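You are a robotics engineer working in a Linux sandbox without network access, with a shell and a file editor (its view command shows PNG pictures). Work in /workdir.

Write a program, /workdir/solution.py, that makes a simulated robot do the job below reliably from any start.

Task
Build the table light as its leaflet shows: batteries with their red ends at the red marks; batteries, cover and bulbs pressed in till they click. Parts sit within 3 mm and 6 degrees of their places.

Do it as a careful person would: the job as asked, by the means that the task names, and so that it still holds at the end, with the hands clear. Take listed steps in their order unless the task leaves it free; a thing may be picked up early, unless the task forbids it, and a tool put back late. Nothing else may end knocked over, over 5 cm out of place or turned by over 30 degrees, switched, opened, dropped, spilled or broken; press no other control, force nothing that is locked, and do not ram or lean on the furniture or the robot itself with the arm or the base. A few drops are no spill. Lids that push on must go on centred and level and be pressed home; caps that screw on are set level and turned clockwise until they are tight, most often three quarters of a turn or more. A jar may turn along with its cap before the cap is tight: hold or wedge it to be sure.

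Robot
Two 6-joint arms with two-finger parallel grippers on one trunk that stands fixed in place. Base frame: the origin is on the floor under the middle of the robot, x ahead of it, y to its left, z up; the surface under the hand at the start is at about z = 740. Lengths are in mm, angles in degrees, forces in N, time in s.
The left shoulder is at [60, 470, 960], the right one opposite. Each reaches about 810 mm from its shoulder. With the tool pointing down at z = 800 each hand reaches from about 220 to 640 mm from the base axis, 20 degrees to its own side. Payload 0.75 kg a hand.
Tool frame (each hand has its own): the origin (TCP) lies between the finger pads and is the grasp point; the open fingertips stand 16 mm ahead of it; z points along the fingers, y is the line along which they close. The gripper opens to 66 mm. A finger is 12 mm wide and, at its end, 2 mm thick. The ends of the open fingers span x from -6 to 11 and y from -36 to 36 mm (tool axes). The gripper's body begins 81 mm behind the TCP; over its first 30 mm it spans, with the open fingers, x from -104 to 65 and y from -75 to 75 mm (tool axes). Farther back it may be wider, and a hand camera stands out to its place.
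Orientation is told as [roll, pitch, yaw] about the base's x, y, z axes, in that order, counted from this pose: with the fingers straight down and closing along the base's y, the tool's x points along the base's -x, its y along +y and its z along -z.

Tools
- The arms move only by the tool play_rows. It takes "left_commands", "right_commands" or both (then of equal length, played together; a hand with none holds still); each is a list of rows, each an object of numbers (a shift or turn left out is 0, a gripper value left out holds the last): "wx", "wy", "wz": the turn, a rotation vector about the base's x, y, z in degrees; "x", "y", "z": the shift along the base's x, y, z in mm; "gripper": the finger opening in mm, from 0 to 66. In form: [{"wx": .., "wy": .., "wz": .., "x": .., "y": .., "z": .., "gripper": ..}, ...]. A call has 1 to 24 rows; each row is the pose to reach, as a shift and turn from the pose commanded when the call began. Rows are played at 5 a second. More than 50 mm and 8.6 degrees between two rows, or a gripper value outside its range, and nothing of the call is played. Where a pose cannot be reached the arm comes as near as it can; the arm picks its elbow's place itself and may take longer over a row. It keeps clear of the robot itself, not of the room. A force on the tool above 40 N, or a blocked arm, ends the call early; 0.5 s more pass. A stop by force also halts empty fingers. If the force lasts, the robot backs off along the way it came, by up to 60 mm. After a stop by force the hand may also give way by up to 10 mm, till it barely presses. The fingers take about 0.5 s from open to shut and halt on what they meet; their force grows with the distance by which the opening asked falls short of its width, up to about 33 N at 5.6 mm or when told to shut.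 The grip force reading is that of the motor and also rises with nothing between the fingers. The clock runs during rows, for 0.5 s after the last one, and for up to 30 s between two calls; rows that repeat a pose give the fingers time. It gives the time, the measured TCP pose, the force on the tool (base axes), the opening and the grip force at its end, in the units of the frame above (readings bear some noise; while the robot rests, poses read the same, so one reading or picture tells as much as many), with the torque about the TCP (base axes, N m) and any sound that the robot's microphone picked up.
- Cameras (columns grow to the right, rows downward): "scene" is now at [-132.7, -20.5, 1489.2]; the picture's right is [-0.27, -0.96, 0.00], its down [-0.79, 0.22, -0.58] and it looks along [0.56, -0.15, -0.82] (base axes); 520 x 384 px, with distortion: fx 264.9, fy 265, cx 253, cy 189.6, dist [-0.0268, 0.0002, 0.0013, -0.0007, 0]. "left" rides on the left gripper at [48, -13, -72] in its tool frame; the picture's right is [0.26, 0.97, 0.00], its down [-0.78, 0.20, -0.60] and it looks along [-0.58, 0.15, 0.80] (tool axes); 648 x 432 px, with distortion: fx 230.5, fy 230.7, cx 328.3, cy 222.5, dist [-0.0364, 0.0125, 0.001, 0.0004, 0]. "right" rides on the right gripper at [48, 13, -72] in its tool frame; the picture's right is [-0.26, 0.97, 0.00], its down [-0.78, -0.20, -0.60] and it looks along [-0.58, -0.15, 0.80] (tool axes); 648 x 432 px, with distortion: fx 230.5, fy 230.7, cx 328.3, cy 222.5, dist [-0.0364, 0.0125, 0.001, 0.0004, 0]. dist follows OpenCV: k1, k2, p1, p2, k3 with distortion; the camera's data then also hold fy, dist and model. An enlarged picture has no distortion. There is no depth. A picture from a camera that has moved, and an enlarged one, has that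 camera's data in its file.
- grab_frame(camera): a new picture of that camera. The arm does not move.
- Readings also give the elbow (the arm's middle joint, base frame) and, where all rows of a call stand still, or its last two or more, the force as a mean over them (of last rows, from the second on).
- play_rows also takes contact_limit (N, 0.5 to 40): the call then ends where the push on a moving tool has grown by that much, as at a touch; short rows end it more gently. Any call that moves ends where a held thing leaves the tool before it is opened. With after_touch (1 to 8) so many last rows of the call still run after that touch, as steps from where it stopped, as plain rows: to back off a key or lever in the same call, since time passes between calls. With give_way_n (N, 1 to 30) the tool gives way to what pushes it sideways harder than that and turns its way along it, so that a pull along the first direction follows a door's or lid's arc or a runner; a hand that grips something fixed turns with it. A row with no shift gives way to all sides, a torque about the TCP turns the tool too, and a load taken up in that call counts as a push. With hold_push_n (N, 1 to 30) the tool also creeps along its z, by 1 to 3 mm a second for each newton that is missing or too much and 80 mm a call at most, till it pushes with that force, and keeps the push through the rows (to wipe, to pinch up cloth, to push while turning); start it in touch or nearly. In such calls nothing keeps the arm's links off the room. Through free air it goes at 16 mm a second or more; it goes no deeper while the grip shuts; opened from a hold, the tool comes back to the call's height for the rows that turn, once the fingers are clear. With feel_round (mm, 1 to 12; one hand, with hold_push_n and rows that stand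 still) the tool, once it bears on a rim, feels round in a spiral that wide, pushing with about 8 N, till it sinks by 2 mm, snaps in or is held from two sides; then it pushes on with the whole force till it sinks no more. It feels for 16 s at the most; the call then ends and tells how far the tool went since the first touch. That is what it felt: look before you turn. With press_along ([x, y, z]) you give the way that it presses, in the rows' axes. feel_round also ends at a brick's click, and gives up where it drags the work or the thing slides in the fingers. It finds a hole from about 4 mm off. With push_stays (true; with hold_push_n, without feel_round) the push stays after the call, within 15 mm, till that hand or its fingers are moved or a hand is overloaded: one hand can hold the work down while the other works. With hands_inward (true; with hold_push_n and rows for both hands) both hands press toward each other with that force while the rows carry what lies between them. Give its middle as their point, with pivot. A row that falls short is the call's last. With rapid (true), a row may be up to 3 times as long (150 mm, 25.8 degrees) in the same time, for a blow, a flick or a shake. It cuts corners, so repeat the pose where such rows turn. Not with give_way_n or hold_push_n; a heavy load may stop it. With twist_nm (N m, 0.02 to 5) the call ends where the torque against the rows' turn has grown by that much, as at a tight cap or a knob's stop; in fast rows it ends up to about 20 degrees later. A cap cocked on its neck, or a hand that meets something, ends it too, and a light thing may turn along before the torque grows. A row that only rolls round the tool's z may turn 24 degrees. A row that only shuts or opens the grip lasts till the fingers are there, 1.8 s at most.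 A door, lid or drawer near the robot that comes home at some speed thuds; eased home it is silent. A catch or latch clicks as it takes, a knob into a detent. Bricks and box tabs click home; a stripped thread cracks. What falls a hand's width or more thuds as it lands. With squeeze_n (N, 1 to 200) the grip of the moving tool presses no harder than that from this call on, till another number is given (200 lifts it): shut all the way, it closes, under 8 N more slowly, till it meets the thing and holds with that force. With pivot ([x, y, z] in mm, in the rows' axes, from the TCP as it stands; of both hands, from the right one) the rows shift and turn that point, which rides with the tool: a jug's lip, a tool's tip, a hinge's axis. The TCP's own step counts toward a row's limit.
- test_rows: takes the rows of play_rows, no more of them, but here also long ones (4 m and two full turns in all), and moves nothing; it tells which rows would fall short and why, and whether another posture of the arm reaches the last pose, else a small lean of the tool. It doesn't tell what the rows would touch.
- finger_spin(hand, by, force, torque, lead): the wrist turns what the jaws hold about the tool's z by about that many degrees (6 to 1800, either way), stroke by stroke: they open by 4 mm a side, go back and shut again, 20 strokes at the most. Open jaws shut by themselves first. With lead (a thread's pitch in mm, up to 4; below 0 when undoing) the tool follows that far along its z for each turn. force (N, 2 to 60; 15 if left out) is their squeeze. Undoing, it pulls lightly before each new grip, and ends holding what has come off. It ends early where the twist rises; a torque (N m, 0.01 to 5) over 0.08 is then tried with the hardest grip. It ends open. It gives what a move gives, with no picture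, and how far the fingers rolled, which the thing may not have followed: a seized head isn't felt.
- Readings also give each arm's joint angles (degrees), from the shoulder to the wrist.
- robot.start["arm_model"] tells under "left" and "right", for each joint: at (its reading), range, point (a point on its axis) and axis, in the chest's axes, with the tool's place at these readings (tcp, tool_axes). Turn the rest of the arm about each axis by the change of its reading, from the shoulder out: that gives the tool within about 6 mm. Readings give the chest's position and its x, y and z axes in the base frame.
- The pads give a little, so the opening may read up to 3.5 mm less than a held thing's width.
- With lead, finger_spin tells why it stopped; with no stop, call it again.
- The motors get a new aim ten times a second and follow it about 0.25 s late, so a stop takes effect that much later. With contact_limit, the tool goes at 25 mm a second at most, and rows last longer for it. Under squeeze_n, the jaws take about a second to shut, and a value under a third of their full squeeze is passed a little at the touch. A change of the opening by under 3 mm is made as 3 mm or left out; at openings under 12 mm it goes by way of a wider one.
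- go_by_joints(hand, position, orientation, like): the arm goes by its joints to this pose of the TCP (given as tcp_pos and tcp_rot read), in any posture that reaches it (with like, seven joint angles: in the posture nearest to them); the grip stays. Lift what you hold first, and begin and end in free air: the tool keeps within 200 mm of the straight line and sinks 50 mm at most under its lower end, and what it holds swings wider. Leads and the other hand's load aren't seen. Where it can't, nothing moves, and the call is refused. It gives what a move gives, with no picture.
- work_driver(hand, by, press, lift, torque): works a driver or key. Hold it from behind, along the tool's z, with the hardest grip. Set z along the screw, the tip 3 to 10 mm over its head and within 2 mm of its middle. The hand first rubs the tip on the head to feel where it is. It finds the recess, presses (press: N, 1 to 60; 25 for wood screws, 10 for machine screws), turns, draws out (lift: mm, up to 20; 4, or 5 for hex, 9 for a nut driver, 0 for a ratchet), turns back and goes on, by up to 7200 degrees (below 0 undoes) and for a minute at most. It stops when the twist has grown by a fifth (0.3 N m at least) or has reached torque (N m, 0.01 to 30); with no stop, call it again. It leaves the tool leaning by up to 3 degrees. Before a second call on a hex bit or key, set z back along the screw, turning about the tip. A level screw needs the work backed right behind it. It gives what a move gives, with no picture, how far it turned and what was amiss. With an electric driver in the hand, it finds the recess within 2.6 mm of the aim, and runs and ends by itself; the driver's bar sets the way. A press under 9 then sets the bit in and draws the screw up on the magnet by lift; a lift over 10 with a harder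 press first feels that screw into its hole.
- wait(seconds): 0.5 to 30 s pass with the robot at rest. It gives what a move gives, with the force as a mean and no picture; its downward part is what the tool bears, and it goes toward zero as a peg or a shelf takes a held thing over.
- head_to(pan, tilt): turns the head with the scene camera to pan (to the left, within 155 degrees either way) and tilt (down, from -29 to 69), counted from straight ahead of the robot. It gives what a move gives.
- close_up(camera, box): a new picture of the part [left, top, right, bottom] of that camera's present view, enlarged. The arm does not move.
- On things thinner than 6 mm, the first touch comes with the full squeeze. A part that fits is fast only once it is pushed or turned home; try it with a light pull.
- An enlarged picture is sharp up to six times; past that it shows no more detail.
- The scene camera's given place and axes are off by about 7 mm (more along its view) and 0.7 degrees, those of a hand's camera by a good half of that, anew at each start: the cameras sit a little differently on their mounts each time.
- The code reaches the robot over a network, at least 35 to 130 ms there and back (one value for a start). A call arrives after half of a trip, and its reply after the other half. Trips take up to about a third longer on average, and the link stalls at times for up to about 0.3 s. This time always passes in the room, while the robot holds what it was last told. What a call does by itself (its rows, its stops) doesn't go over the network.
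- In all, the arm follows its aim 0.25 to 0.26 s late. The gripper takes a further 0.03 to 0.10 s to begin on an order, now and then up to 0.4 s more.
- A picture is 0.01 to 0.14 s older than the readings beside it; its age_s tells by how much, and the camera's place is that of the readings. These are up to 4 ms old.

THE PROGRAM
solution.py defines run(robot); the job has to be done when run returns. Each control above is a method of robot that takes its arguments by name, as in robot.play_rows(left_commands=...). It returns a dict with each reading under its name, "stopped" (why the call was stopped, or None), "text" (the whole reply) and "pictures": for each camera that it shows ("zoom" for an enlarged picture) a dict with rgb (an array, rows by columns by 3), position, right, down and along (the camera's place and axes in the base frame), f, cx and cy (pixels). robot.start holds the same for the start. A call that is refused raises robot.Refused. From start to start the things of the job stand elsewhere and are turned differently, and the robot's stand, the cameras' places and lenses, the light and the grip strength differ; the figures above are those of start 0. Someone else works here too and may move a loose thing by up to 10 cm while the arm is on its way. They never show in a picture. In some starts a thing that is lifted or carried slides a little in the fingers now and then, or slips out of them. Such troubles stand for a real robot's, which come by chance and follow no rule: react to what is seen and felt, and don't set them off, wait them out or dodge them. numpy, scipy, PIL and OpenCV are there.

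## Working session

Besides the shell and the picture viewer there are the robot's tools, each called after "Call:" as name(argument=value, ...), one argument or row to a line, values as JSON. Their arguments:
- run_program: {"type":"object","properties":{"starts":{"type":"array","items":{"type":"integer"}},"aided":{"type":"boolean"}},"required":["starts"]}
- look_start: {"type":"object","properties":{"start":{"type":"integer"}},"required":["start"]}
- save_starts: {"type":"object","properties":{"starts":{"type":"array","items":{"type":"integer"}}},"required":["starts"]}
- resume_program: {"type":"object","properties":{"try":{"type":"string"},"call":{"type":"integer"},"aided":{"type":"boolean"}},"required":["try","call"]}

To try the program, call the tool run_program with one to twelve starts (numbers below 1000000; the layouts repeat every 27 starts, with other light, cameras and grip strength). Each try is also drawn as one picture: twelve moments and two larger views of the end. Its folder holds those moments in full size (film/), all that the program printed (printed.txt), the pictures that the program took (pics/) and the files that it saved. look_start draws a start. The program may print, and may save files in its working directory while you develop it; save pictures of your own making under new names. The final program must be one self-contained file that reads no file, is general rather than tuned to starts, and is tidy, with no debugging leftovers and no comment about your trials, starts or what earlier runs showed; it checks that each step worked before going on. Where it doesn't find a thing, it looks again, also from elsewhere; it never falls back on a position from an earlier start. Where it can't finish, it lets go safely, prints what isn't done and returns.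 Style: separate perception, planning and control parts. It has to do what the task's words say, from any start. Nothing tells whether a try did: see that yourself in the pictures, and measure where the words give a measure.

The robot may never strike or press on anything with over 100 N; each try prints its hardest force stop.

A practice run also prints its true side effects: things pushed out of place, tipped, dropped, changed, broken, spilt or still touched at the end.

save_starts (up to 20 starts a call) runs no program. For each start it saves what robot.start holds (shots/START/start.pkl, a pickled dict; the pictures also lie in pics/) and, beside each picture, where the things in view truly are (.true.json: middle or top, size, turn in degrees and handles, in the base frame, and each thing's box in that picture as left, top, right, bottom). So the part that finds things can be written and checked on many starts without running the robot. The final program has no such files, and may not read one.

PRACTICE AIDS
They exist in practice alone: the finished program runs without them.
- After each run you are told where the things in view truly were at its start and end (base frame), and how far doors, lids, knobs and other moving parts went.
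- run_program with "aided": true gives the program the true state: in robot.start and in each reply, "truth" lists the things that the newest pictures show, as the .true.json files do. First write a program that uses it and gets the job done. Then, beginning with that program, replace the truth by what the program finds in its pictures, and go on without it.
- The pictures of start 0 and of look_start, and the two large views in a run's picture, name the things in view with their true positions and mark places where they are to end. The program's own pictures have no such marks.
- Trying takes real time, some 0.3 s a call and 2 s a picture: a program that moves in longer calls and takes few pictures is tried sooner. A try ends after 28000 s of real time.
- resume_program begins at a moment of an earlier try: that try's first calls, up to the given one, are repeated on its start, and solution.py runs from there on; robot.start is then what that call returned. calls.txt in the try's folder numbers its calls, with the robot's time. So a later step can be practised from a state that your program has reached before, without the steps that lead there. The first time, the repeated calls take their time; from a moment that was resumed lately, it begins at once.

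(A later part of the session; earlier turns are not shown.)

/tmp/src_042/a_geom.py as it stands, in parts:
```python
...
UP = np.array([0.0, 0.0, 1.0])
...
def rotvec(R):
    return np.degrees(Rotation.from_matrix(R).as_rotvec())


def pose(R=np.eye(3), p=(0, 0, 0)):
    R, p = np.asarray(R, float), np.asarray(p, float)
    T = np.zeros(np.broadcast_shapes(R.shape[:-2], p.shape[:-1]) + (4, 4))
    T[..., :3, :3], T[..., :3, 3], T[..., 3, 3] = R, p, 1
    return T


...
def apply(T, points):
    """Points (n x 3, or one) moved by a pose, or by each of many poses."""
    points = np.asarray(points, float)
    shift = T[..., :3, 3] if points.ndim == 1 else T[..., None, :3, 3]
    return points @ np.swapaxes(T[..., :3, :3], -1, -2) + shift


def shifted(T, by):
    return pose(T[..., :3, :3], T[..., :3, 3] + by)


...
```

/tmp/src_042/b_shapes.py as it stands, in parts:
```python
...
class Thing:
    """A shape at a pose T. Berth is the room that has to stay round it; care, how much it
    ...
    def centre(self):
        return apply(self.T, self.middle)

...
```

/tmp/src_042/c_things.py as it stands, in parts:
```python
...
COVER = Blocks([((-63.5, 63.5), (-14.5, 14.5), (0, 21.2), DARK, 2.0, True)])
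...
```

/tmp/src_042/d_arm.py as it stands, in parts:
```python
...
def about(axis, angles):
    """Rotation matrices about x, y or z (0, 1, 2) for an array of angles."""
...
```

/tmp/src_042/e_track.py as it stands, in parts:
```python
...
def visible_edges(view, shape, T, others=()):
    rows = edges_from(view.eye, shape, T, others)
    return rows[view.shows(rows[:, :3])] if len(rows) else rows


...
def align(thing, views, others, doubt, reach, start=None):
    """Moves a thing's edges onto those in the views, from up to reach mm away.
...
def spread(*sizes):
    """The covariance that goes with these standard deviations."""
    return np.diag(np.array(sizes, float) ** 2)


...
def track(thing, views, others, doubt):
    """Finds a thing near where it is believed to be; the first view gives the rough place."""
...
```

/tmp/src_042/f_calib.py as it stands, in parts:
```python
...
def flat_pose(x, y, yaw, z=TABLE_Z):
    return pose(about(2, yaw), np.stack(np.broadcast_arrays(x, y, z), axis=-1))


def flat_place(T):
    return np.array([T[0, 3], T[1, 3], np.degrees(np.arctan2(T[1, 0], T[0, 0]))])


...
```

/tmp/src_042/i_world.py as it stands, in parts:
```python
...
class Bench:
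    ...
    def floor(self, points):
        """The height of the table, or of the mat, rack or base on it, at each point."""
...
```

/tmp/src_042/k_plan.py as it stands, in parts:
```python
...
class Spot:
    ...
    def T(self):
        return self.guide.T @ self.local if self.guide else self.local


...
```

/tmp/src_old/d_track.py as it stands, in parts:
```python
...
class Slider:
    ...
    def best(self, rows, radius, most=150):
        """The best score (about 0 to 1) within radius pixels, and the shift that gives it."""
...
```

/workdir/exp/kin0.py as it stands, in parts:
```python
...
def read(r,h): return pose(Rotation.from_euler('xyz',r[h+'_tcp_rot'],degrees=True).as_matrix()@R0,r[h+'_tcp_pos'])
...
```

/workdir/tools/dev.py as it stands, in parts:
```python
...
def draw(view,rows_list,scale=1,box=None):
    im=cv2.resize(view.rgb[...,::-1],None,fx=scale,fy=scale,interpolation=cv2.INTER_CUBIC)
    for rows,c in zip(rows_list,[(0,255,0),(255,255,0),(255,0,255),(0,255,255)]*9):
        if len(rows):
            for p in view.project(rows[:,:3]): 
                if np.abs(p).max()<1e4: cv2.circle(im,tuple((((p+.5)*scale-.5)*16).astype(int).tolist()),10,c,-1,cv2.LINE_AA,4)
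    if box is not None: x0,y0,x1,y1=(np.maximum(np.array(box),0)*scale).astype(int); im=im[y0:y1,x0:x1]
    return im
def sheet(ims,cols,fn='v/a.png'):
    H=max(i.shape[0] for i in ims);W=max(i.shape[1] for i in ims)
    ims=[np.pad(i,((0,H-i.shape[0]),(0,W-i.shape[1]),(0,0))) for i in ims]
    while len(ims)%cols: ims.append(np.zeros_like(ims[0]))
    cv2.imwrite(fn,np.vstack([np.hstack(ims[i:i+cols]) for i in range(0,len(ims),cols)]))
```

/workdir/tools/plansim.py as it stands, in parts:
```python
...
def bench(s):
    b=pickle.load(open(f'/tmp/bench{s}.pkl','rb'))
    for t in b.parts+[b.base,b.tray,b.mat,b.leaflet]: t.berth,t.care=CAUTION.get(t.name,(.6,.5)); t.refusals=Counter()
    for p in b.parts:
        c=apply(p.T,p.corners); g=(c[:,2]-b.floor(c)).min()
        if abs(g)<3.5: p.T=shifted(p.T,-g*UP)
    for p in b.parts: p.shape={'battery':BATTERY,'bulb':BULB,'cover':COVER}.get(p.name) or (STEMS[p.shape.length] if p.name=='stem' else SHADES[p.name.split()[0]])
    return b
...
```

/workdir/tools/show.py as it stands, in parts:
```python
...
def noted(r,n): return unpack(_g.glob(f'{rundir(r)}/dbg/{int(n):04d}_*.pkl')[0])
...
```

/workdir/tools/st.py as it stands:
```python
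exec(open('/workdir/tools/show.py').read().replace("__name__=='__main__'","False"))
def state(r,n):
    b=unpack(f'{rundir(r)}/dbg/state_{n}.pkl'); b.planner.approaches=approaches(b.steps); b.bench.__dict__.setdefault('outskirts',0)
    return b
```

```bash
cd /workdir; cat src/e_track.py; sed -n 1,110p src/b_shapes.py
```

```text
# ======================================================================================
# Perception, part 1: matching the edges of known shapes to pictures
# ======================================================================================

BLACK_LEVEL = 14.0


class View:
    """An undistorted picture, the pose T of its camera, and what is known to block its sight.
    Source tells which camera took it, how its arm stood, and where it was said to be."""

    def __init__(self, rgb, f, centre, T, blinds=(), source=None):
        self.rgb, self.f, self.centre, self.T = rgb, f, np.array(centre, float), T
        self.size = np.array(rgb.shape[1::-1])
        self.blinds, self.source = list(blinds), source
        self._blurred = {}

    def blurred(self, stride=1):
        if stride not in self._blurred:
            self._blurred[stride] = cv2.GaussianBlur(self.rgb.astype(np.float32), (0, 0), 0.7 * stride)
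        return self._blurred[stride]

    @property
    def eye(self):
        return self.T[:3, 3]

    def project(self, points):
        local = (np.asarray(points, float) - self.eye) @ self.T[:3, :3]
        return self.f * local[..., :2] / np.maximum(local[..., 2:], 1.0) + self.centre

    def depth(self, points):
        return (np.asarray(points, float) - self.eye) @ self.T[:3, 2]

    def scale(self, point):
        """Pixels to a mm at that point."""
        return self.f / np.maximum(self.depth(point), 15.0)

    def ray(self, pixels):
        xy = (np.asarray(pixels, float) - self.centre) / self.f
        return np.concatenate([xy, np.ones_like(xy[..., :1])], axis=-1) @ self.T[:3, :3].T

    def at_height(self, pixels, z):
        ray = self.ray(pixels)
        return self.eye + ray * (z - self.eye[2]) / np.minimum(ray[..., 2:], -1e-3)

    def shows(self, points, border=3):
        """Whether each point lies in the picture and behind none of the blinds."""
        points = np.atleast_2d(points)
        pixels = self.project(points)
        seen = np.all((pixels > border) & (pixels < self.size - 1 - border), axis=1)
        seen &= self.depth(points) > 15
        local = (points - self.eye) @ self.T[:3, :3]
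        for solid in self.blinds:
            seen &= ~solid.hides(local, np.zeros(3), 0.0)
        return seen


def hidden(points, eye, things, swell=0.4):
    """Whether any of the things stands between each point and the eye."""
    out = np.zeros(len(points), bool)
    if len(points):
        way = unit(points - eye)
        for thing in things:
            back = inv(thing.T)
            to_it = thing.centre - eye
            near = np.linalg.norm(np.cross(way, to_it), axis=1) < thing.reach + 1
            if near.any():
                local, local_eye = apply(back, points[near]), apply(back, eye)
                for solid in thing.shape.solids:
                    out[near] |= solid.hides(local, local_eye, swell)
    return out


def edges_from(eye, shape, T, others):
    """The edge samples of a shape at pose T that the others do not hide from the eye."""
    rows = shape.edges(apply(inv(T), eye))
    rows[:, :9] = (rows[:, :9].reshape(-1, 3) @ T[:3, :3].T).reshape(-1, 9)
    rows[:, :3] += T[:3, 3]
    return rows[~hidden(rows[:, :3], eye, others, -0.2)]


def visible_edges(view, shape, T, others=()):
    rows = edges_from(view.eye, shape, T, others)
    return rows[view.shows(rows[:, :3])] if len(rows) else rows


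class Joined:
    """The shape of things that move as one, in the frame of the first."""

    def __init__(self, things):
        self.things = [Thing(thing.name, thing.shape, inv(things[0].T) @ thing.T) for thing in things]
        self.solids = things[0].shape.solids

    def edges(self, eye):
        return np.vstack([edges_from(eye, thing.shape, thing.T, [other for other in self.things if other is not thing])
                          [::1 if thing is self.things[0] else 3] for thing in self.things])


def edge_pixels(view, rows):
    """Each sample's pixel, and its normal in the picture, pointing into the thing."""
    pixels = view.project(rows[:, :3])
    along = unit(view.project(rows[:, :3] + 0.1 * rows[:, 3:6]) - pixels)
    normal = np.c_[-along[:, 1], along[:, 0]]
    out = view.project(rows[:, :3] + 0.1 * rows[:, 6:9]) - pixels
    return pixels, normal * np.where((normal * out).sum(axis=1, keepdims=True) > 0, -1, 1)


def edge_strength(change, tints):
    """How well changes of log colour (samples x places x 3) agree with the samples' tints."""
    grey = change.mean(axis=-1, keepdims=True)
    size = np.sqrt(0.5 * grey[..., 0] ** 2 + 2.0 * ((change - grey) ** 2).sum(axis=-1))
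    signed = np.einsum("nkc,nc->nk", change, tints.astype(np.float32))
    return np.where(tints.any(axis=1)[:, None], signed, size)


def sample(image, pixels):
    pixels = pixels.astype(np.float32)
    return cv2.remap(image, pixels[..., 0], pixels[..., 1], cv2.INTER_LINEAR,
                     borderMode=cv2.BORDER_REPLICATE)


def find_edges(view, rows, span):
    """Seeks each sample's edge within span pixels along its normal.
    Gives the pixels, the normals, the offsets found and their weights (0 for none)."""
    stride = 1 if span <= 7 else 2 if span <= 16 else 4
    span /= stride
    pixels, normal = edge_pixels(view, rows)
    steps = np.arange(-int(span) - 3, int(span) + 4, dtype=np.float32)
    line = pixels[:, None] + stride * steps[None, :, None] * normal[:, None]
    aside = 1.2 * stride * np.c_[-normal[:, 1], normal[:, 0]][:, None]
    colour = sum(sample(view.blurred(stride), line + k * aside) for k in (-1, 0, 1)) / 3
    change = colour[:, 2:] - colour[:, :-2]
    level = cv2.blur(colour, (5, 1), borderType=cv2.BORDER_REPLICATE)[:, 1:-1] + BLACK_LEVEL
    strength = np.maximum(edge_strength(change / level, rows[:, 9:]), 0.0)
    here = strength[:, 2:-2]
    peak = (here >= strength[:, 1:-3]) & (here > strength[:, 3:-1]) & (here > 0.04)
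    merit = peak * here / (here + 0.15)
    best = (merit * np.exp(-0.5 * (steps[3:-3] / (0.9 * span)) ** 2)).argmax(axis=1)
    each, around = np.arange(len(rows)), np.arange(-2, 3)
    near = change[each[:, None], best[:, None] + 2 + around]
    mass = np.maximum(np.einsum("nkc,nc->nk", near, near[:, 2]), 0.0) ** 3 + 1e-6
    offset = steps[3:-3][best] + mass @ around / mass.sum(axis=1)
    return pixels, normal, stride * offset, merit[each, best]


def edge_terms(view, rows, span, centre):
    """How each sample's offset depends on a twist about centre, the offsets, and their weights.
    The edges are sought within span mm, and offsets are told as shares of that."""
    span = max(2.0, span * view.scale(centre))
    pixels, normal, offset, merit = find_edges(view, rows, span)
    slope = np.c_[normal, -((pixels - view.centre) * normal).sum(axis=1) / view.f]
    slope = slope @ view.T[:3, :3].T * view.scale(rows[:, :3])[:, None] / span
    return np.c_[slope, np.radians(np.cross(rows[:, :3] - centre, slope))], offset / span, merit


class Fit:
    """The outcome of an alignment: the pose T, the information on its twist about centre,
    and what share of how many edge samples were found where they belong."""

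    def __init__(self, T, centre, info, share, count):
        self.T, self.centre, self.info, self.share, self.count = T, centre, info, share, count


def align(thing, views, others, doubt, reach, start=None):
    """Moves a thing's edges onto those in the views, from up to reach mm away.
    Doubt is the covariance of its twist about its centre; start is a better first guess."""
    centre, prior = thing.centre, np.linalg.inv(doubt)
    twist = np.zeros(6) if start is None else twist_between(thing.T, start, centre)
    finest = max(0.6, 2.0 / max(view.scale(centre) for view in views))
    rounds = 1 + int(np.ceil(np.log(max(reach / finest, 1.0)) / 0.5))
    info, share, count = np.zeros((6, 6)), 0.0, 0
    for span in [*np.geomspace(max(reach, finest), finest, rounds), finest]:
        T = twist_pose(twist, centre) @ thing.T
        seen = [(view, visible_edges(view, thing.shape, T, others)) for view in views]
        terms = [edge_terms(view, rows, span, centre + twist[:3]) for view, rows in seen if len(rows)]
        if not terms:
            return Fit(thing.T, centre, np.zeros((6, 6)), 0.0, 0)
        J, offset, merit = (np.concatenate(part) for part in zip(*terms))
        step = np.zeros(6)
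        for width in (1.0, 0.6, 0.4, 0.35):
            weight = 2.5 * merit / (1 + ((offset - J @ step) / width) ** 2) ** 2
            info = J.T @ (weight[:, None] * J)
            step = np.linalg.solve(info + prior, J.T @ (weight * offset) - prior @ twist)
        twist = np.r_[twist[:3] + step[:3], rotvec(rot(step[3:]) @ rot(twist[3:]))]
        count = len(offset)
        share = float(np.mean((merit > 0) & (np.abs(offset - J @ step) < 0.65)))
    return Fit(twist_pose(twist, centre) @ thing.T, centre + twist[:3], info, share, count)


def spread(*sizes):
    """The covariance that goes with these standard deviations."""
    return np.diag(np.array(sizes, float) ** 2)


def slide(view, rows, radius, blur, most=150):
    """Tries the edge samples at all shifts within radius pixels, on the picture blurred by so
    many pixels. Gives the best score (about 0 to 1) and its shift."""
    if len(rows) < 12:
        return 0.0, np.zeros(2)
    rows = rows[::1 + len(rows) // most]
    pixels, normal = edge_pixels(view, rows)
    lo = np.clip(pixels.min(axis=0) - radius - 4 * blur, 0, view.size - 8).astype(int)
    hi = np.clip(pixels.max(axis=0) + radius + 4 * blur, lo + 8, view.size).astype(int)
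    shrink = max(1, int(blur / 1.5))
    part = cv2.resize(view.blurred()[lo[1]:hi[1], lo[0]:hi[0]], None, fx=1 / shrink, fy=1 / shrink,
                      interpolation=cv2.INTER_AREA)
    part = cv2.GaussianBlur(np.log(part + BLACK_LEVEL), (0, 0), 0.85 * blur / shrink)
    k = int(np.ceil(radius / blur))
    shifts = np.mgrid[-k:k + 1, -k:k + 1].reshape(2, -1).T * blur
    shifts = shifts[np.linalg.norm(shifts, axis=1) <= radius + 0.5 * blur]
    places = (pixels[:, None] + shifts - lo + 0.5) / shrink - 0.5
    dx, dy = (sample(cv2.Sobel(part, cv2.CV_32F, *order, scale=0.375 * blur / shrink), places)
              for order in ((1, 0), (0, 1)))
    nx, ny = normal.astype(np.float32).T[:, :, None, None]
    across = edge_strength(dx * nx + dy * ny, rows[:, 9:])
    along = np.abs(edge_strength(dy * nx - dx * ny, rows[:, 9:]))
    strength = np.maximum(across - along, 0.0)
    score = (strength / (strength + 0.12)).mean(axis=0)
    return float(score.max()), shifts[score.argmax()]


def slide_pose(view, thing, T, others, radius, blur):
    """The score and the pose of a thing that is slid across the line of sight by up to radius mm."""
    centre = apply(T, thing.middle)
    scale = view.scale(centre)
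    rows = visible_edges(view, thing.shape, T, others)
    score, shift = slide(view, rows, radius * scale, max(1.0, blur * scale))
    swing = np.cross(unit(centre - view.eye), unit(view.ray(view.project(centre) + shift)))
    return score, twist_pose(np.r_[0, 0, 0, np.degrees(swing)], view.eye) @ T


def track(thing, views, others, doubt):
    """Finds a thing near where it is believed to be; the first view gives the rough place."""
    sight = unit(thing.centre - views[0].eye)
    across = np.eye(3) - np.outer(sight, sight)
    radius = 2.5 * np.sqrt(np.linalg.eigvalsh(across @ doubt[:3, :3] @ across)[-1])
    swing = np.radians(2 * np.sqrt(np.linalg.eigvalsh(doubt[3:, 3:])[-1])) * thing.reach
    blur = max(radius / 12, 0.8)
    start = slide_pose(views[0], thing, thing.T, others, radius, blur)[1] if radius > 3 else None
    return align(thing, views, others, doubt, max(3.0, 2 * blur, min(swing / 2, 9.0)), start)


# ======================================================================================
# Shapes: what the things look like (edges to match) and what room they take (solids)
# ======================================================================================

# How the log colour changes on stepping over an edge into a thing. ANY has no set way.
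ANY = (0.0, 0.0, 0.0)
DARK = (-0.33, -0.33, -0.33)
BRASS = (0.7, 0.7, -1.4)
TINT = {"red": (1.0, -0.8, -0.2), "yellow": (0.5, 0.5, -1.0), "green": (-1.0, 1.0, 0.0),
        "purple": (0.1, -1.0, 0.9), "blue": (-0.8, 0.0, 0.8)}
NO_EDGES = np.zeros((0, 12))


class Solid:
    """A convex body: its corners and the planes (n . x + d <= 0) that bound it."""

    def __init__(self, corners):
        hull = ConvexHull(corners)
        self.corners = np.asarray(corners, float)[hull.vertices]
        self.planes = np.unique(hull.equations.round(5), axis=0)

    @classmethod
    def box(cls, xs, ys, zs):
        return cls([(x, y, z) for x in xs for y in ys for z in zs])

    @classmethod
    def turned(cls, profile):
        turn = np.linspace(0, 2 * np.pi, 16, endpoint=False)
        return cls([(r * np.cos(a), r * np.sin(a), z) for z, r in profile for a in turn])

    def skin(self, step):
        """Points on the body's surface, about step apart, among them its corners."""
        rows = [self.corners]
        for a, b, c in self.corners[ConvexHull(self.corners).simplices]:
            n = int(max(np.linalg.norm(b - a), np.linalg.norm(c - a), np.linalg.norm(c - b)) / step * 2) + 1
            i, j = np.triu_indices(n + 1)
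            rows.append(a + (b - a) * i[:, None] / n + (c - a) * (1 - j[:, None] / n))
        points = np.vstack(rows)
        sides = (np.abs(points @ self.planes[:, :3].T + self.planes[:, 3]) < 0.01).sum(axis=1)
        points = points[np.argsort(-sides, kind="stable")]
        tree, free, kept = cKDTree(points), np.ones(len(points), bool), []
        for i in range(len(points)):
            if free[i] or i < len(self.corners):
                kept.append(i)
                free[tree.query_ball_point(points[i], 0.8 * step)] = False
        return points[kept]

    def met_at(self, points, eye, swell):
        """At what share of the way from the eye to each point the body, swollen by so many mm,
        is met; 1 if it is not."""
        start = eye @ self.planes[:, :3].T + self.planes[:, 3] - swell
        rate = (points - eye) @ self.planes[:, :3].T
        cross = -start / np.where(np.abs(rate) < 1e-9, 1e-9, rate)
        enter = np.maximum(np.where(rate <= -1e-9, cross, 0.0).max(axis=1), 0.0)
        leave = np.minimum(np.where(rate > -1e-9, cross, 1.0).min(axis=1), 1.0)
        return np.where(enter < leave, enter, 1.0)

    def hides(self, points, eye, swell):
        return self.met_at(points, eye, swell) < 1


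class Tube(Solid):
    """A round body with a bore along its z, through which one can see."""

    def __init__(self, length, radius, bore):
        super().__init__(Solid.turned([(0, radius), (length, radius)]).corners)
        self.length, self.bore = length, bore

    def hides(self, points, eye, swell):
        way = points - eye
        shares = np.clip((np.array([0, self.length]) - eye[2]) / np.where(way[:, 2:] == 0, 1e-9, way[:, 2:]), 0, 1)
        ends = eye[:2] + shares[..., None] * way[:, None, :2]
        return super().hides(points, eye, swell) & (np.linalg.norm(ends, axis=2).max(axis=1) > self.bore - 0.8)


def outside_by(excess):
    """The signed distance to a body, from how far points exceed its bounds along each axis."""
    return np.linalg.norm(np.maximum(excess, 0), axis=-1) + np.minimum(excess.max(axis=-1), 0)


def line_edges(a, b, outward, tint, step):
    """Edge samples as rows: point, tangent, outward direction, tint."""
    a, b = np.array(a, float), np.array(b, float)
    n = max(2, int(np.linalg.norm(b - a) / step))
    share = (np.arange(n)[:, None] + 0.5) / n
    return np.c_[a + share * (b - a), np.tile(np.r_[unit(b - a), outward, tint], (n, 1))]


def circle_edges(centre, radius, tint, n):
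    turn = (np.arange(n) + 0.5) * 2 * np.pi / n
    out = np.c_[np.cos(turn), np.sin(turn), np.zeros(n)]
    return np.c_[np.array(centre) + radius * out, np.cross(UP, out), out, np.tile(tint, (n, 1))]


def outline_edges(xs, ys, z, tint, step):
    (x0, x1), (y0, y1) = xs, ys
    sides = [((x0, y0), (x1, y0), (0, -1)), ((x0, y1), (x1, y1), (0, 1)),
             ((x0, y0), (x0, y1), (-1, 0)), ((x1, y0), (x1, y1), (1, 0))]
    return np.vstack([line_edges((*a, z), (*b, z), (*o, 0), tint, step) for a, b, o in sides])


def box_silhouette(bounds, eye, tint, step, foot=True):
    """The edges of a box that part a face turned to the eye from one turned away."""
    rows = [NO_EDGES]
    for i, j, k in ((0, 1, 2), (0, 2, 1), (1, 2, 0)):
        for si, sj in ((0, 0), (0, 1), (1, 0), (1, 1)):
            seen_i = (eye[i] - bounds[i][si]) * (2 * si - 1) > 0
            seen_j = (eye[j] - bounds[j][sj]) * (2 * sj - 1) > 0
```

```bash
cd /workdir; cat > /tmp/c1.py <<'E'
exec(open('/workdir/tools/st.py').read())
import time
b=state('043_210',186); bench=b.bench
print('mat',flat_place(bench.mat.T))
cov=[p for p in bench.parts if p.name=='cover'][0]; print('map',cov.centre.round(1),rotvec(flat_pose(*flat_place(cov.T))[:3,:3].T@cov.T[:3,:3]).round(1),flat_place(cov.T))
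ims=[]
for n in (190,207):
    D=noted('043_210',n); v=D['view']; others=D['others']; best=None
    for roll in (0,-16,16,-28,28):
        t=Thing('cover',COVER,flat_pose(*flat_place(cov.T)))
        t.T=t.T@pose(about(0,float(roll))); t.T=shifted(t.T,cov.centre-t.centre)
        c=apply(t.T,t.corners); t.T=shifted(t.T,-(c[:,2]-bench.floor(c)).min()*UP)
        doubt=spread(4,4,2,4,4,6); t0=time.time()
        fits=[track(t,[v],others,doubt),align(t,[v],others,doubt,4.0)]
        for f in fits:
            c=apply(f.T,t.corners)
            print(n,roll,'%.2f'%f.share,apply(f.T,t.middle).round(1),rotvec(flat_pose(*flat_place(f.T))[:3,:3].T@f.T[:3,:3]).round(1),(c[:,2]-bench.floor(c)).min().round(1))
            if best is None or f.share>best.share: best=f
    ims.append(draw(v,[visible_edges(v,COVER,best.T)],700/v.size[0]))
sheet(ims,2)
E
python3 /tmp/c1.py; cat src/k_plan.py
```

```text
mat [ 512.34 -295.78    0.03]
map [ 330.5 -282.5  753.4] [ 4.8 -0.1  0. ] [ 329.66 -282.48   90.51]
190 0 0.49 [ 332.3 -282.5  761.7] [-0.6  5.8  0. ] -3.0
190 0 0.53 [ 330.7 -282.6  761.5] [-0.6  6.3  0. ] -3.8
190 -16 1.00 [ 332.7 -284.   755.6] [-22.5  -0.5  -0.1] -0.3
190 -16 1.00 [ 332.7 -284.   755.6] [-22.5  -0.5  -0.1] -0.3
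190 16 0.76 [ 331.5 -284.   755.5] [17.8 -0.6  0.1] -7.7
190 16 0.76 [ 331.5 -284.   755.5] [17.8 -0.6  0.1] -7.7
190 -28 1.00 [ 332.7 -284.   755.5] [-22.8  -0.6  -0.1] -0.5
190 -28 1.00 [ 332.7 -284.   755.5] [-22.8  -0.6  -0.1] -0.5
190 28 0.75 [ 331.7 -284.4  753.6] [21.1 -0.7  0.1] -2.3
190 28 0.76 [ 331.6 -283.9  754.2] [20.  -0.7  0.1] -1.5
207 0 0.76 [ 334.  -282.1  757.1] [ 0.8 -0.2  0. ] -1.9
207 0 0.78 [ 334.  -282.2  757. ] [ 0.7 -0.2  0. ] -2.0
207 -16 1.00 [ 332.1 -283.1  755.3] [-21.4  -0.1  -0. ] 0.0
207 -16 1.00 [ 332.1 -283.1  755.3] [-21.4  -0.1  -0. ] 0.0
207 16 0.72 [ 334.9 -285.3  758.7] [ 4.6 -0.4  0. ] -1.5
207 16 0.48 [ 332.6 -282.8  755.5] [ 8.9  5.2 -0.4] -3.0
207 -28 1.00 [ 332.1 -283.   755.6] [-22.5  -0.2  -0. ] -0.1
207 -28 1.00 [ 332.1 -283.   755.6] [-22.5  -0.2  -0. ] -0.1
207 28 0.64 [ 335.9 -284.9  764.1] [25.2 -0.8  0.2] -0.5
207 28 0.37 [ 331.4 -281.8  757.7] [26.8  3.2 -0.8] -2.7


# ======================================================================================
# Planning, part 2: how to hold a part, and with which arm to move it
# ======================================================================================

HOVER = 45.0
PADS = np.array([PAD_X, 0.0, 10.0])  # where the pads meet a part, in the tool frame
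PICK_GAPS = {6.0: 0.0, 3.0: 0.6, 1.5: 2.2}  # room beside each pad, and what it costs
PUT_GAPS = {7.0: 0.0, 3.0: 0.3}
# A cover that lies too far off is gripped askew: by these leans and turns, with this room beside the pads.
SKEWS, SKEW_GAPS = [(6, 8), (12, 16), (18, 16), (24, 20)], {6.0: 1.0, 12.0: 1.2}
RELAY_COST = 2.5
FULL_SQUEEZE = 200.0


class Grip:
    """A way to hold a part: the tool's pose T in its frame, and the width between the pads."""

    def __init__(self, T, width, squeeze, cost):
        self.T, self.width, self.squeeze, self.cost = T, width, squeeze, cost


def grips_across(width, spot, depth, squeeze, costs):
    """Grips along the part's y, one for each tilt; at a tilt above 0 the camera is low. The pads
    meet the spot depth mm ahead of the TCP, a thin part that lies with their lower corner."""
    grips = []
    for tilt, cost in costs.items():
        R = about(1, -tilt) @ TOOL_DOWN
        corner = 2.6 * np.sign(tilt) * np.cos(np.radians(tilt)) * (abs(tilt) > 35 and width < 20)
        grips.append(Grip(pose(R, spot - R @ (PAD_X - corner, 0, depth)), width, squeeze, cost))
    return grips


def grips_endwise(length, depth, squeeze, cost):
    turns = [np.array([[0, 0, 1], [side, 0, 0], [0, side, 0]]) for side in (-1, 1)]
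    return [Grip(pose(R, length / 2 * UP - R @ (PAD_X, 0, depth)), length, squeeze, cost) for R in turns]


def either_way(costs, extra=0.0):
    return {side * tilt: cost + extra * (side < 0) for tilt, cost in costs.items() for side in (1, -1)}


def grips_for(thing):
    if thing.name == "stem":
        dish = thing.shape.length - 16.5
        return (grips_across(39.0, dish * UP, 8.0, FULL_SQUEEZE, {
                    5: 0.4, 15: 0.1, 25: 0, 35: 0.1, 43: 0.3, 50: 0.4, 57: 0.5, 65: 0.8, 75: 1.1, 90: 1.2,
                    -15: 1.0, -55: 1.2, -65: 1.2, -75: 1.3, -90: 1.3})
                + grips_across(14.8, (PEG + dish) / 2 * UP, 10.0, FULL_SQUEEZE,
                               either_way({75: 1.3, 90: 1.2, 105: 1.2, 120: 1.3, 135: 1.5})))
    if thing.name == "bulb":
        return (grips_across(15.0, 24.5 * UP, 11.2, FULL_SQUEEZE, {
                    10: 0, 30: 0, 45: 0.2, 55: 0, 62: 0.05, 70: 0.2, 80: 0.5, 90: 0.9, -45: 0.7, -60: 0.6,
                    -70: 0.7, -80: 0.9, -90: 0.9, **either_way({105: 1, 120: 1, 135: 1.2})})
                + grips_across(13.4, 12.0 * UP, 11.6, 15, either_way({70: 1.6, 90: 1.5, 110: 1.6}))
                + grips_endwise(BULB.length, 12.5, 12, 1.0))
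    if thing.name == "battery":
        return (grips_across(14.0, 24.5 * UP, 11.2, FULL_SQUEEZE,
                             either_way({90 + lean: (lean / 45) ** 2 for lean in range(-50, 51, 10)}))
                + grips_across(14.0, 9.0 * UP, 11.2, FULL_SQUEEZE, either_way({90: 1.2}))
                + grips_across(14.0, 40.0 * UP, 11.2, FULL_SQUEEZE, either_way({90: 1.2}))
                + grips_endwise(BATTERY_WITH_NUB, 12.0, 20, 0.5))
    if thing.name == "cover":
        return grips_across(29.0, 13 * UP, 9.0, FULL_SQUEEZE, {tilt: (tilt / 45) ** 2 for tilt in range(-45, 46, 9)})
    if thing.name == "base":
        width, height = (29.0, 41) if thing.shape is COVERED_BASE else (21.9, 37)
        return [grip for x in (0, -49, 49) for grip in grips_across(
            width, np.array([x, HOLDER_Y, height]), 13.0, FULL_SQUEEZE,
            {tilt: (tilt / 60) ** 2 + abs(x) / 40 for tilt in range(-50, 51, 10)})]
    return grips_across(37.5, 28 * UP, 9.0, 12, {
        0: 0.1, 10: 0, 20: 0, 30: 0.15, 40: 0.4, 50: 0.9, 65: 1.2, 80: 1.6, -12: 0.4, -25: 0.7, -40: 0.85, -55: 1.2})


def spins(shape, step):
    """The turns about its z that leave a part looking the same."""
    return pose(about(2, np.arange(0, 360, step if isinstance(shape, Turned) else 180)))


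def skewed(lean, turn):
    """The poses, in a cover's frame, that are off by these angles and still let a grip square it."""
    skews = [twist_pose(np.array([0, 0, lean / 6, side * lean, 0, way * turn]), 13 * UP)
             for side in (-1, 1) for way in (-1, 0, 1)]
    return (np.array(skews)[:, None] @ spins(COVER, 180)).reshape(-1, 4, 4)


def levelled(shape, T):
    """The pose of a part that looks as it does at T, with its y level if it is round."""
    if not isinstance(shape, Turned):
        return T
    return on_axis(T[:3, 3], T[:3, 2]) @ pose(about(2, np.degrees(np.arctan2(T[1, 2], T[0, 2]))))


def lying(shape):
    """The pose in which a round part lies on the plane z = 0, its middle over the origin."""
    z, r = np.array([spot for profile, _ in shape.pieces for spot in profile], float).T
    rise = np.radians(np.arange(0, 25, 0.25))[:, None]
    heights = (r * np.cos(rise) - (z - shape.length / 2) * np.sin(rise)).max(axis=1)
    axis = np.array([np.cos(rise[heights.argmin(), 0]), 0, np.sin(rise[heights.argmin(), 0])])
    return on_axis(heights.min() * UP - shape.length / 2 * axis, axis)


def strain(q, leeway=0.0):
    """What it costs to work in a posture: near its limits an arm is hard to set finely."""
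    room = np.minimum(q - JOINT_LOW, JOINT_HIGH - q)
    cost = np.exp(-np.maximum(room, 0) / 7).sum(axis=-1) + 0.25 * (q[..., 3] / 90) ** 2
    cost += 2.5 * np.exp(-np.maximum(q[..., 2] - JOINT_LOW[2], 0) / 7)  # a stretched arm has no reach to spare
    return np.where(room.min(axis=-1) > 2 - 0.4 * leeway, cost, np.inf)


def way_in(T):
    """The way up from tool poses that keeps a part midway between the fingers."""
    across = T[..., :3, 1]
    return unit(UP - across * across[..., 2:])


def pose_costs(arm, tools, openings, things=None, hover=HOVER, leeway=0.0):
    """What it costs to come down to each tool pose from hover mm above. The room counts only
    where things are given, and is taken as larger by the leeway."""
    costs = np.full(tools.shape[:-2], np.inf)
    level = (np.abs(tools[..., 2, 1]) < 0.55) & (tools[..., 2, 2] < 0.05)
    tools, openings = tools[level], np.broadcast_to(openings, level.shape)[level]
    low, high = (arm.posture_for(shifted(tools, height * way_in(tools))) for height in (0, hover))
    cost = 2 * tools[:, 2, 1] ** 2 + (strain(low, leeway) + strain(high, leeway)) / 2
    cost[np.abs(high - low).max(axis=1) > 14 + hover / 4] = np.inf
    for miss in arm.misses:
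        cost += np.exp(-(((tools - miss)[:, :3] / (0.5, 0.5, 0.5, 25)) ** 2).sum(axis=(1, 2)))
    for share in (0, 0.1, 0.28, 0.6, 1) if things else ():
        left = np.flatnonzero(np.isfinite(cost))
        if len(left):
            room = arm_gaps(arm, low[left] + share * (high - low)[left], openings[left], things)
            if share == 0.1:  # off the ground, what room there is lies beside the fingers
                cost[left] += 2 * np.exp(-np.maximum(room.min(axis=1) + leeway, 0))
            else:
                cost[left] += crowding(room + leeway, things) / (1 + 6 * share)
    costs[level] = cost
    return costs


class Reach:
    """For each grip of a part at the pose T: an arm's best tool pose there, the opening, and the
    cost. Gaps tell what each room beside the pads costs; turns, how a grip may be turned on the part."""

    def __init__(self, arm, shape, T, grips, gaps, things, hover=HOVER, leeway=0.0, turns=None):
        turns = spins(shape, 10) if turns is None else turns
        tools = levelled(shape, T) @ turns @ np.array([grip.T for grip in grips])[:, None]
        self.costs, self.openings = np.full(len(grips), np.inf), np.zeros(len(grips))
        self.tools = tools[:, 0].copy()
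        things = [*things, Thing("itself", shape, T, berth=-0.5, care=0.0)]
        for gap, extra in gaps.items():
            openings = np.minimum(np.array([grip.width for grip in grips]) + 2 * gap, FULL_OPENING)
            asked = np.flatnonzero(self.costs > extra + 0.4)
            costs = pose_costs(arm, tools[asked], openings[asked, None], things, hover, leeway) + extra
            for i, cost in zip(asked, costs):
                if cost.min() < self.costs[i]:
                    self.costs[i], self.tools[i], self.openings[i] = cost.min(), tools[i, cost.argmin()], openings[i]


def approaches(steps):
    """For each seat: the usual tool poses for filling it, in the base's frame, and what each costs
    among the parts that are in place by then."""
    parts = {seat: Thing(seat.name, seat.shape, seat.T) for step in steps for seat in step}
    turns = {seat: (number, -seat.rank, parts[seat].top[2]) for number, step in enumerate(steps) for seat in step}
    found = {}
    for seat in parts:
        grips = [grip for grip in grips_for(seat) if grip.cost < (0.4 if seat.name == "stem" else 0.9)
                 and grip.width < 45 and (seat.name != "bulb" or grip.T[2, 2] > -0.6)]
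        tools = levelled(seat.shape, seat.T) @ spins(seat.shape, 20) @ np.array([grip.T for grip in grips])[:, None]
        which, spin = np.nonzero((np.abs(tools[..., 2, 1]) < 0.1) & (tools[..., 2, 2] < 0))
        tools, grips = tools[which, spin], [grips[i] for i in which]
        things = [parts[other] for other in parts if other is not seat and turns[other] <= turns[seat]]
        skins = apply(tools, gripper_skin(np.array([grip.width + 6 for grip in grips])))
        tightness = np.minimum(crowding(gaps(skins, SKIN_PADS, things), things), 3.0) if things else 0.0
        found[seat] = tools, tightness + np.array([grip.cost for grip in grips])
    return found


class Spot:
    """Where to put a part: a pose, the thing whose sight guides it there, if any, and the heights
    as for a seat."""

    def __init__(self, T, guide=None, entry=0.0, clear=0.0, seat=None):
        self.guide, self.entry, self.clear, self.seat = guide, entry, clear, seat
        self.local, self.hover = inv(guide.T) @ T if guide else T, clear + 28.0
        self.clicks, self.tolerance = (seat.clicks, seat.tolerance) if seat else (False, 0.5)

    @property
    def T(self):
        return self.guide.T @ self.local if self.guide else self.local


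class Move:
    """A part's way to a spot: the arm, its grip, and the tool's pose and opening at the pick.
    Onward tells what each grip in each arm would cost from there on."""

    def __init__(self, cost, arm, part, grip, tool, opening, spot, onward):
        self.cost, self.arm, self.part, self.spot, self.onward = cost, arm, part, spot, onward
        self.grip, self.tool, self.opening = grip, tool, opening


class Planner:
    """Chooses arms, grips and spots."""

    def __init__(self, arms, bench, steps):
        self.arms, self.bench, self.base_weighed = list(arms), bench, None
        self.approaches = approaches(steps)

    def spot_of(self, seat):
        guide = seat.on.part if seat.on else self.bench.base
        return Spot(self.bench.base.T @ seat.T, guide, seat.entry, seat.clear, seat)

    def picks(self, part, leeway=0.0, step=10):
        """Each arm's reach for a part where it lies; grips are tried all round it, step degrees apart."""
        ways = [(PICK_GAPS, spins(part.shape, step))]
        if leeway and part.name == "cover":
            ways += [(SKEW_GAPS, skewed(*skew)) for skew in SKEWS]
        for gaps_beside, turns in ways:
            picks = [Reach(arm, part.shape, part.T, grips_for(part), gaps_beside, self.bench.obstacles(but=part),
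                           HOVER, leeway, turns) for arm in self.arms]
            if any(np.isfinite(pick.costs).any() for pick in picks):
                break
        return picks

    def puts(self, arm, part, spot, grips=None, leeway=0.0):
        grips = grips or grips_for(part)
        reach = Reach(arm, part.shape, spot.T, grips, PUT_GAPS, self.bench.obstacles(but=part), spot.hover, leeway)
        if spot.guide and part.name == "bulb":  # fingers on its collar would keep the pin from going in
            reach.costs[[apply(grip.T, PADS)[2] < 2 * PIN for grip in grips]] = np.inf
        if spot.guide and spot.guide.name == "stem":
            others = [Thing(part.name, part.shape, shifted(spot.T, spot.hover * UP)), *self.bench.riders]
            others.remove(spot.guide)
            for i in np.flatnonzero(np.isfinite(reach.costs)):
                view = arm.view_from(shifted(reach.tools[i], spot.hover * UP))
                shown = len(visible_edges(view, spot.guide.shape, spot.guide.T, others))
                reach.costs[i] += 3 * np.exp(-shown / 20) if shown > 24 - 2 * leeway else np.inf
        return reach

    def put_pose(self, arm, part, spot, grip):
        """The tool's pose and its opening for putting a held part on the spot, or None."""
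        for leeway in (0, 2, 4):
            reach = self.puts(arm, part, spot, [grip], leeway)
            if np.isfinite(reach.costs[0]):
                return reach.tools[0], reach.openings[0]
        return None

    def press_pose(self, arm, part, opening):
        """A pose of the tool, tilted a little from its present one, in which a face of the fingers'
        ends lies as flat as may be on the part's top; and the middle of that face."""
        tilts = np.arange(-16, 17, 4)
        turns = arm.tool[:3, :3] @ about(1, tilts)
        flatness = -turns[:, 2] @ PRESSING_FACES[:, 1].T
        points = PRESSING_FACES[flatness.argmax(axis=1), 0]
        tools = pose(turns, part.top - (turns @ points[..., None])[..., 0])
        tools[:, 2, 3] += part.top[2] - apply(tools, FINGER_END.corners)[..., 2].min(axis=1)
        costs = pose_costs(arm, shifted(tools, -3 * UP), opening, self.bench.obstacles(but=part), 12.0, 2.0)
< truncated lines 278-305 >
...rip if it can."""
        options = []
        for leeway, step in ((0.0, 10), (0.0, 2.5), (2.5, 2.5)):
            picks = self.picks(move.part, leeway, step)
            for pick in picks:
                change = [np.linalg.norm(twist_between(move.tool, T)) for T in pick.tools]
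                pick.costs += 0.02 * np.minimum(change, 50) + 0.6 * leeway
            options.append(self._move(move.part, picks, move.onward, move.spot))
            if options[-1].cost < move.cost + 1.5:
                break
        return min((option for option in options if np.isfinite(option.cost)), key=lambda o: o.cost, default=None)

    def easing(self, move):
        """A level shift of the pick, as far as the grip allows one, that keeps the fingers from
        what they pass on their way down."""
        across = unit(move.tool[:3, 1] * [1, 1, 0])
        play = np.clip((move.opening - move.grip.width) / 2 - 1.5, 0, 3)
        shifts = np.array([a * play * across + b * np.cross(UP, across)
                           for a in np.linspace(-1, 1, 5) for b in np.linspace(-3.6, 3.6, 7)])
        ways = shifts[:, None] + np.array([3, 7, 13, 20])[:, None] * way_in(move.tool)
        room = arm_gaps(move.arm, move.arm.posture_for(shifted(move.tool, ways.reshape(-1, 3))), move.opening,
                        self.bench.obstacles(but=move.part)).reshape(len(shifts), -1).min(axis=1)
        note('~easing', room=room[17], best=room.max())  #D
        return shifts[(np.minimum(room, 4) - 0.35 * np.linalg.norm(shifts, axis=1)).argmax()]

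    def look_posture(self, move, failed=()):
        """A posture near the pick from which the part shows well, unlike those that have failed."""
        arm, part, things = move.arm, move.part, self.bench.obstacles()
        hover = shifted(move.tool, HOVER * way_in(move.tool))
        tools = np.array([hover] + [shifted(move.tool @ pose(p=(-x, 0, -z)), up * UP)
                                    for x in (-12, 8, 28) for z in (25, 45, 70) for up in (10, 35)])
        q = arm.posture_for(tools)
        room = arm_gaps(arm, q, FULL_OPENING, things).min(axis=1)
        others = self.bench.sight_blockers(but=part)
        shown = np.array([len(visible_edges(arm.view_from(T), part.shape, part.T, others)) for T in tools])
        score = shown / max(shown.max(), 1) - np.linalg.norm(tools[:, :3, 3] - hover[:3, 3], axis=1) / 250
        score -= np.maximum(8 - room, 0) / 5 + np.maximum(3 - joint_room(q), 0)
        score -= sum(np.exp(-np.abs(q - other).max(axis=1) / 10) for other in failed)
        return q[score.argmax()]

    def next_move(self, seats, leeway=0.0):
        """The next move toward filling the seats, or None. The parts are shared out so that all
        seats together cost least."""
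        wanted = [seat.rank for part in self.bench.loose for seat in self.bench.seats_for(part) if seat in seats]
        rank, ends = max(wanted, default=None), {}
        for seat in seats:
            for part in [part for part in self.bench.loose if part.shape is seat.shape][:1]:
                ends[seat] = np.array([self.puts(arm, part, self.spot_of(seat), leeway=leeway).costs
                                       for arm in self.arms])
        later = sum(np.min([np.minimum(ends[seat], 3.5) for seat in ends if seat.rank == other], axis=0)
                    for other in {seat.rank for seat in ends} - {rank})
        ends = {seat: cost + 0.3 * later for seat, cost in ends.items() if seat.rank == rank}
        seats = list(ends)
        parts = [part for part in self.bench.loose if set(self.bench.seats_for(part)) & set(seats)]
        picks = {part: self.picks(part, leeway) for part in parts}
        moves = {(part, seat): self._move(part, picks[part], ends[seat], self.spot_of(seat))
                 for part in parts for seat in seats if part.shape is seat.shape}
        costs = np.array([[min(moves[part, seat].cost, 9) if (part, seat) in moves else 99 for seat in seats]
                          for part in parts]).reshape(len(parts), len(seats))
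        pairs = [(parts[i], seats[k]) for i, k in zip(*linear_sum_assignment(costs)) if costs[i, k] < 99]

        def turn(part, seat):
            """Low and awkward seats come early, and parts that are awkward to pick up late."""
            pick = min(9, *(reach.costs.min() for reach in picks[part]))
            height = apply(seat.T, part.corners)[:, 2].max()
            return (pick + min(moves[part, seat].cost, 9)) / 2 - 2 * min(ends[seat].min(), 4) + height / 6

        for part, seat in sorted(pairs, key=lambda pair: turn(*pair)):
            options = [moves[part, seat]]
            if options[0].cost > 1.5 * RELAY_COST:
                options.append(self.relay(part, picks[part], ends[seat], tight=leeway > 0))
            best = min(options, key=lambda move: move.cost)
            if np.isfinite(best.cost):
                return best
        return None

    def resting_spots(self, part, tight=False):
        """Free places where the part can wait: holes of the racks, and level ground on or between
        the mats. Tight ones leave less room round the part, and are sought closely where both arms reach."""
        bench, spots = self.bench, []
        others = [thing for thing in bench.obstacles(but=part) if thing not in (TABLE, bench.mat, bench.tray)]
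        holes, depth = {"stem": (RACK_HOLES, PEG), "bulb": (SMALL_RACK_HOLES, PIN)}.get(part.name, ([], 0))
        for hole in holes:
            hole = apply(bench.tray.T, hole)
            if all(other.distance(hole + [[0, 0, 5], [0, 0, 45]]).min() > 22 for other in others):
                spots.append(Spot(pose(p=hole - depth * UP), bench.tray, depth, depth))
        upright = part.name == "cover" or "shade" in part.name
        front, margin = bench.tray.centre[0] - (190 if tight else 165), 6 if tight else 12
        grid = [(x, y) for x in np.arange(front + 25, front + 330, 30)
                for y in np.arange(bench.mat.centre[1] - 90, bench.tray.centre[1] + 125, 30)]
        grid += [(x, y) for x in np.arange(front + 15, 530, 20) for y in range(-130, 131, 10) if tight]
        yaws = range(0, 1 if "shade" in part.name else 180 if upright else 360, 45)
        places = np.array([(x, y, yaw) for x, y in grid for yaw in yaws])
        at_rest = np.eye(4) if upright else lying(part.shape)
        corners = apply(at_rest, part.corners)
        lo, hi = corners.min(axis=0) - margin, corners.max(axis=0) + margin
        ground = np.array([(x, y, 0.0) for x in np.linspace(lo[0], hi[0], 8) for y in np.linspace(lo[1], hi[1], 4)])
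        points = apply(flat_pose(*places.T), ground)
        floor = bench.floor(points)
        points[..., 2] = floor + 8
        berths = [36 if other in bench.clutter else margin - 4 for other in others]
        free = (np.ptp(floor, axis=1) == 0) & (floor[:, 0] < TABLE_Z + BOARD_TOP)
        free &= points[..., 0].min(axis=1) > front
        free &= (gaps(points, np.zeros(len(ground)), others) > berths).all(axis=1)
        return spots + [Spot(T) for T in flat_pose(*places[free].T, floor[free, 0]) @ at_rest]

    def relay(self, part, picks, ends, tight):
        """The first move of the cheapest way over one or two resting spots, given what each grip in
        each arm costs at the end. A spot's room is reckoned only once the way leads over it."""
        grips, rests = grips_for(part), self.resting_spots(part, tight)
        own = np.array([grip.cost for grip in grips])
        first = np.array([pick.costs for pick in picks]) + own
        if not (rests and np.isfinite(first).any() and np.isfinite(ends).any()):
            return self._move(part, picks, np.inf, None)
        holds = spins(part.shape, 30) @ np.array([grip.T for grip in grips])[:, None]
        there = np.array([[pose_costs(arm, rest.T @ holds, 0.0).min(axis=1) for arm in self.arms] for rest in rests])
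        there, known = there + 0.5, np.zeros(len(rests), bool)
        for attempt in range(60):
            doubt = np.where(known, 0.0, attempt / 30)
            last = (there + own + ends).min(axis=(1, 2)) + RELAY_COST + doubt
            hops = there + last[:, None, None]
            onward = (there + own + np.minimum(ends, hops.min(axis=0))).reshape(len(rests), -1)
            totals = (there + first).min(axis=(1, 2)) + onward.min(axis=1) + doubt
            i = totals.argmin()
            a, g = np.unravel_index(onward[i].argmin(), ends.shape)
            way = [i] if ends[a, g] <= hops[:, a, g].min() else [i, hops[:, a, g].argmin()]
            if not np.isfinite(totals[i]) or known[way].all():
                return self._move(part, picks, there[i] + onward[i].min() + RELAY_COST, rests[i])
            for k in (k for k in way if not known[k]):
                there[k], known[k] = [self.puts(arm, part, rests[k]).costs for arm in self.arms], True
        return self._move(part, picks, np.inf, None)

    def clearing_move(self, part):
        """A move that takes the part well away from where it is, or None."""
        picks = self.picks(part)
        rests = [rest for rest in self.resting_spots(part) if np.linalg.norm(rest.T[:2, 3] - part.centre[:2]) > 110]
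        rests.sort(key=lambda rest: (rest.guide is None, np.linalg.norm(rest.T[:2, 3] - part.centre[:2])))
        moves = [self._move(part, picks, [self.puts(arm, part, rest).costs for arm in self.arms], rest)
                 for rest in rests[:5] + rests[5:200:13]]
        return min((move for move in moves if np.isfinite(move.cost)), key=lambda move: move.cost, default=None)

    def securing_move(self):
        """An easy move for a bulb that a nudge could roll off the tray's front edge and the table, or None."""
        tray = self.bench.tray
        perched = [part for part in self.bench.loose if part.name == "bulb" and part.centre[2] > TABLE_Z + 11
                   and apply(inv(tray.T), part.centre)[0] < tray.corners[:, 0].min() + 8]
        return next((move for move in map(self.clearing_move, perched) if move and move.cost < 3.5), None)

    def in_the_way(self, seats):
        """The loose things that stand near the seats or the parts for them, the nearest first."""
        parts = [part for part in self.bench.loose if any(part.shape is seat.shape for seat in seats)]
        points = np.array([part.centre for part in parts] + [self.spot_of(seat).T[:3, 3] for seat in seats])
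        near = {other: np.linalg.norm((points - other.centre)[:, :2], axis=1).min() - other.middle[2]
                for other in self.bench.loose if parts and other not in parts}
        return sorted((other for other in near if near[other] < 70), key=near.get)

    def base_cost(self, places, seats):
        """How hard the seats would be to fill with the base at each of the places."""
        total = np.zeros(len(places))
        for seat in seats:
            local, own = self.approaches[seat]
            tools, costs = places[:, None] @ local, [np.full(len(places), 8.0)]
            for arm in self.arms:
                cost = strain(arm.posture_for(shifted(tools, 20 * UP))) + own
                cost[apply(tools, HAND_CORNERS)[..., 0].min(axis=-1) < 190] = np.inf
                nearer = "right" if seat.name == "cover" or "shade" in seat.name else "left"
                relay = RELAY_COST * (arm.hand != nearer) * (1 + (seat.name == "cover"))
                costs.append(np.sort(cost, axis=1)[:, :2].clip(0, 6).mean(axis=1) + relay)
            total += np.min(costs, axis=0)
        return total

    def base_fits(self, places, margin):
        """Whether the base, at each of the places, stays so far from the other things."""
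        bench = self.bench
        rim = np.vstack([outline_edges((-125, 125), (-55, 55), z, ANY, 8)[:, :3] for z in (5, 28)])
        things = [bench.tray, bench.mat, bench.leaflet, *bench.loose]
        points = apply(places, rim)
        return ((gaps(points, np.zeros(len(rim)), things).min(axis=1) > margin)
                & (points[..., 0].min(axis=1) > max(bench.tray.centre[0] - 190, 215)))

    def base_is_settled(self):
        """Whether the base is still about where no drag was found to be of use."""
        weighed = self.base_weighed
        return weighed is not None and np.linalg.norm(twist_between(weighed, self.bench.base.T)) < 35

    def best_drag(self, least_gain, urgent=()):
        """The arm, its grip and the base's poses for a drag that eases the job, or None. Seats
        that are urgent count threefold."""
        bench, grips = self.bench, grips_for(self.bench.base)
        seats = [seat for seat in bench.seats if seat.part is None] + 2 * list(urgent)
        here = flat_place(bench.base.T)
        middle = (bench.tray.centre[1] + bench.mat.centre[1]) / 2
        places = np.array([(x, y, here[2] + turn) for x in np.arange(330, max(here[0], 450) + 1, 24)
                           for y in middle + np.arange(-100, 101, 20) for turn in range(-90, 91, 15)])
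        places = places[self.base_fits(flat_pose(*places.T), 9)]
        effort = np.linalg.norm((places - here) / (200, 200, 45), axis=1)
        costs = self.base_cost(flat_pose(*places.T), seats) + effort
        limit = self.base_cost(bench.base.T[None], seats)[0] - least_gain
        flipped = pose(about(2, 180.0), (2 * PAD_X, 0, 0))
        grips += [Grip(grip.T @ flipped, grip.width, grip.squeeze, grip.cost) for grip in grips]
        riders = bench.riders
        skins = apply(bench.base.T @ np.array([grip.T for grip in grips]), gripper_skin(grips[0].width + 10))
        beside = [TABLE] + [part for part in riders if part.name != "cover"]
        room = gaps(skins, np.zeros(skins.shape[1]), beside).min(axis=1)
        grips = [grip for grip, gap in zip(grips, room) if gap > 1.5]
        holds = np.array([grip.T for grip in grips])
        things = [thing for thing in bench.obstacles(but=bench.base) if thing not in riders]
        snug = next((gap for gap in (4, 0) if self.base_fits(bench.base.T[None], gap)[0]), -3)
        for i in np.argsort(costs)[:150]:
            if costs[i] > limit or not grips:
                break
            for turn_from in (0.0, 0.5):
                share = np.linspace(0, 1, 13)[:, None]
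                share = np.c_[share, share, np.clip((share - turn_from) / (1 - turn_from), 0, 1)]
                path = flat_pose(*(here + share * (places[i] - here)).T)
                if not self.base_fits(path[1:], snug).all():
                    continue
                for arm in self.arms:
                    tools = path[None, ::3] @ holds[:, None]
                    cost = pose_costs(arm, tools, grips[0].width + 10, things)
                    smooth = np.abs(np.diff(arm.posture_for(tools), axis=1)).max(axis=(1, 2)) < 45
                    cost = np.where(smooth, cost.max(axis=1), np.inf) + [grip.cost for grip in grips]
                    if np.isfinite(cost.min()):
                        return arm, grips[cost.argmin()], path
        self.base_weighed = bench.base.T
        return None
```

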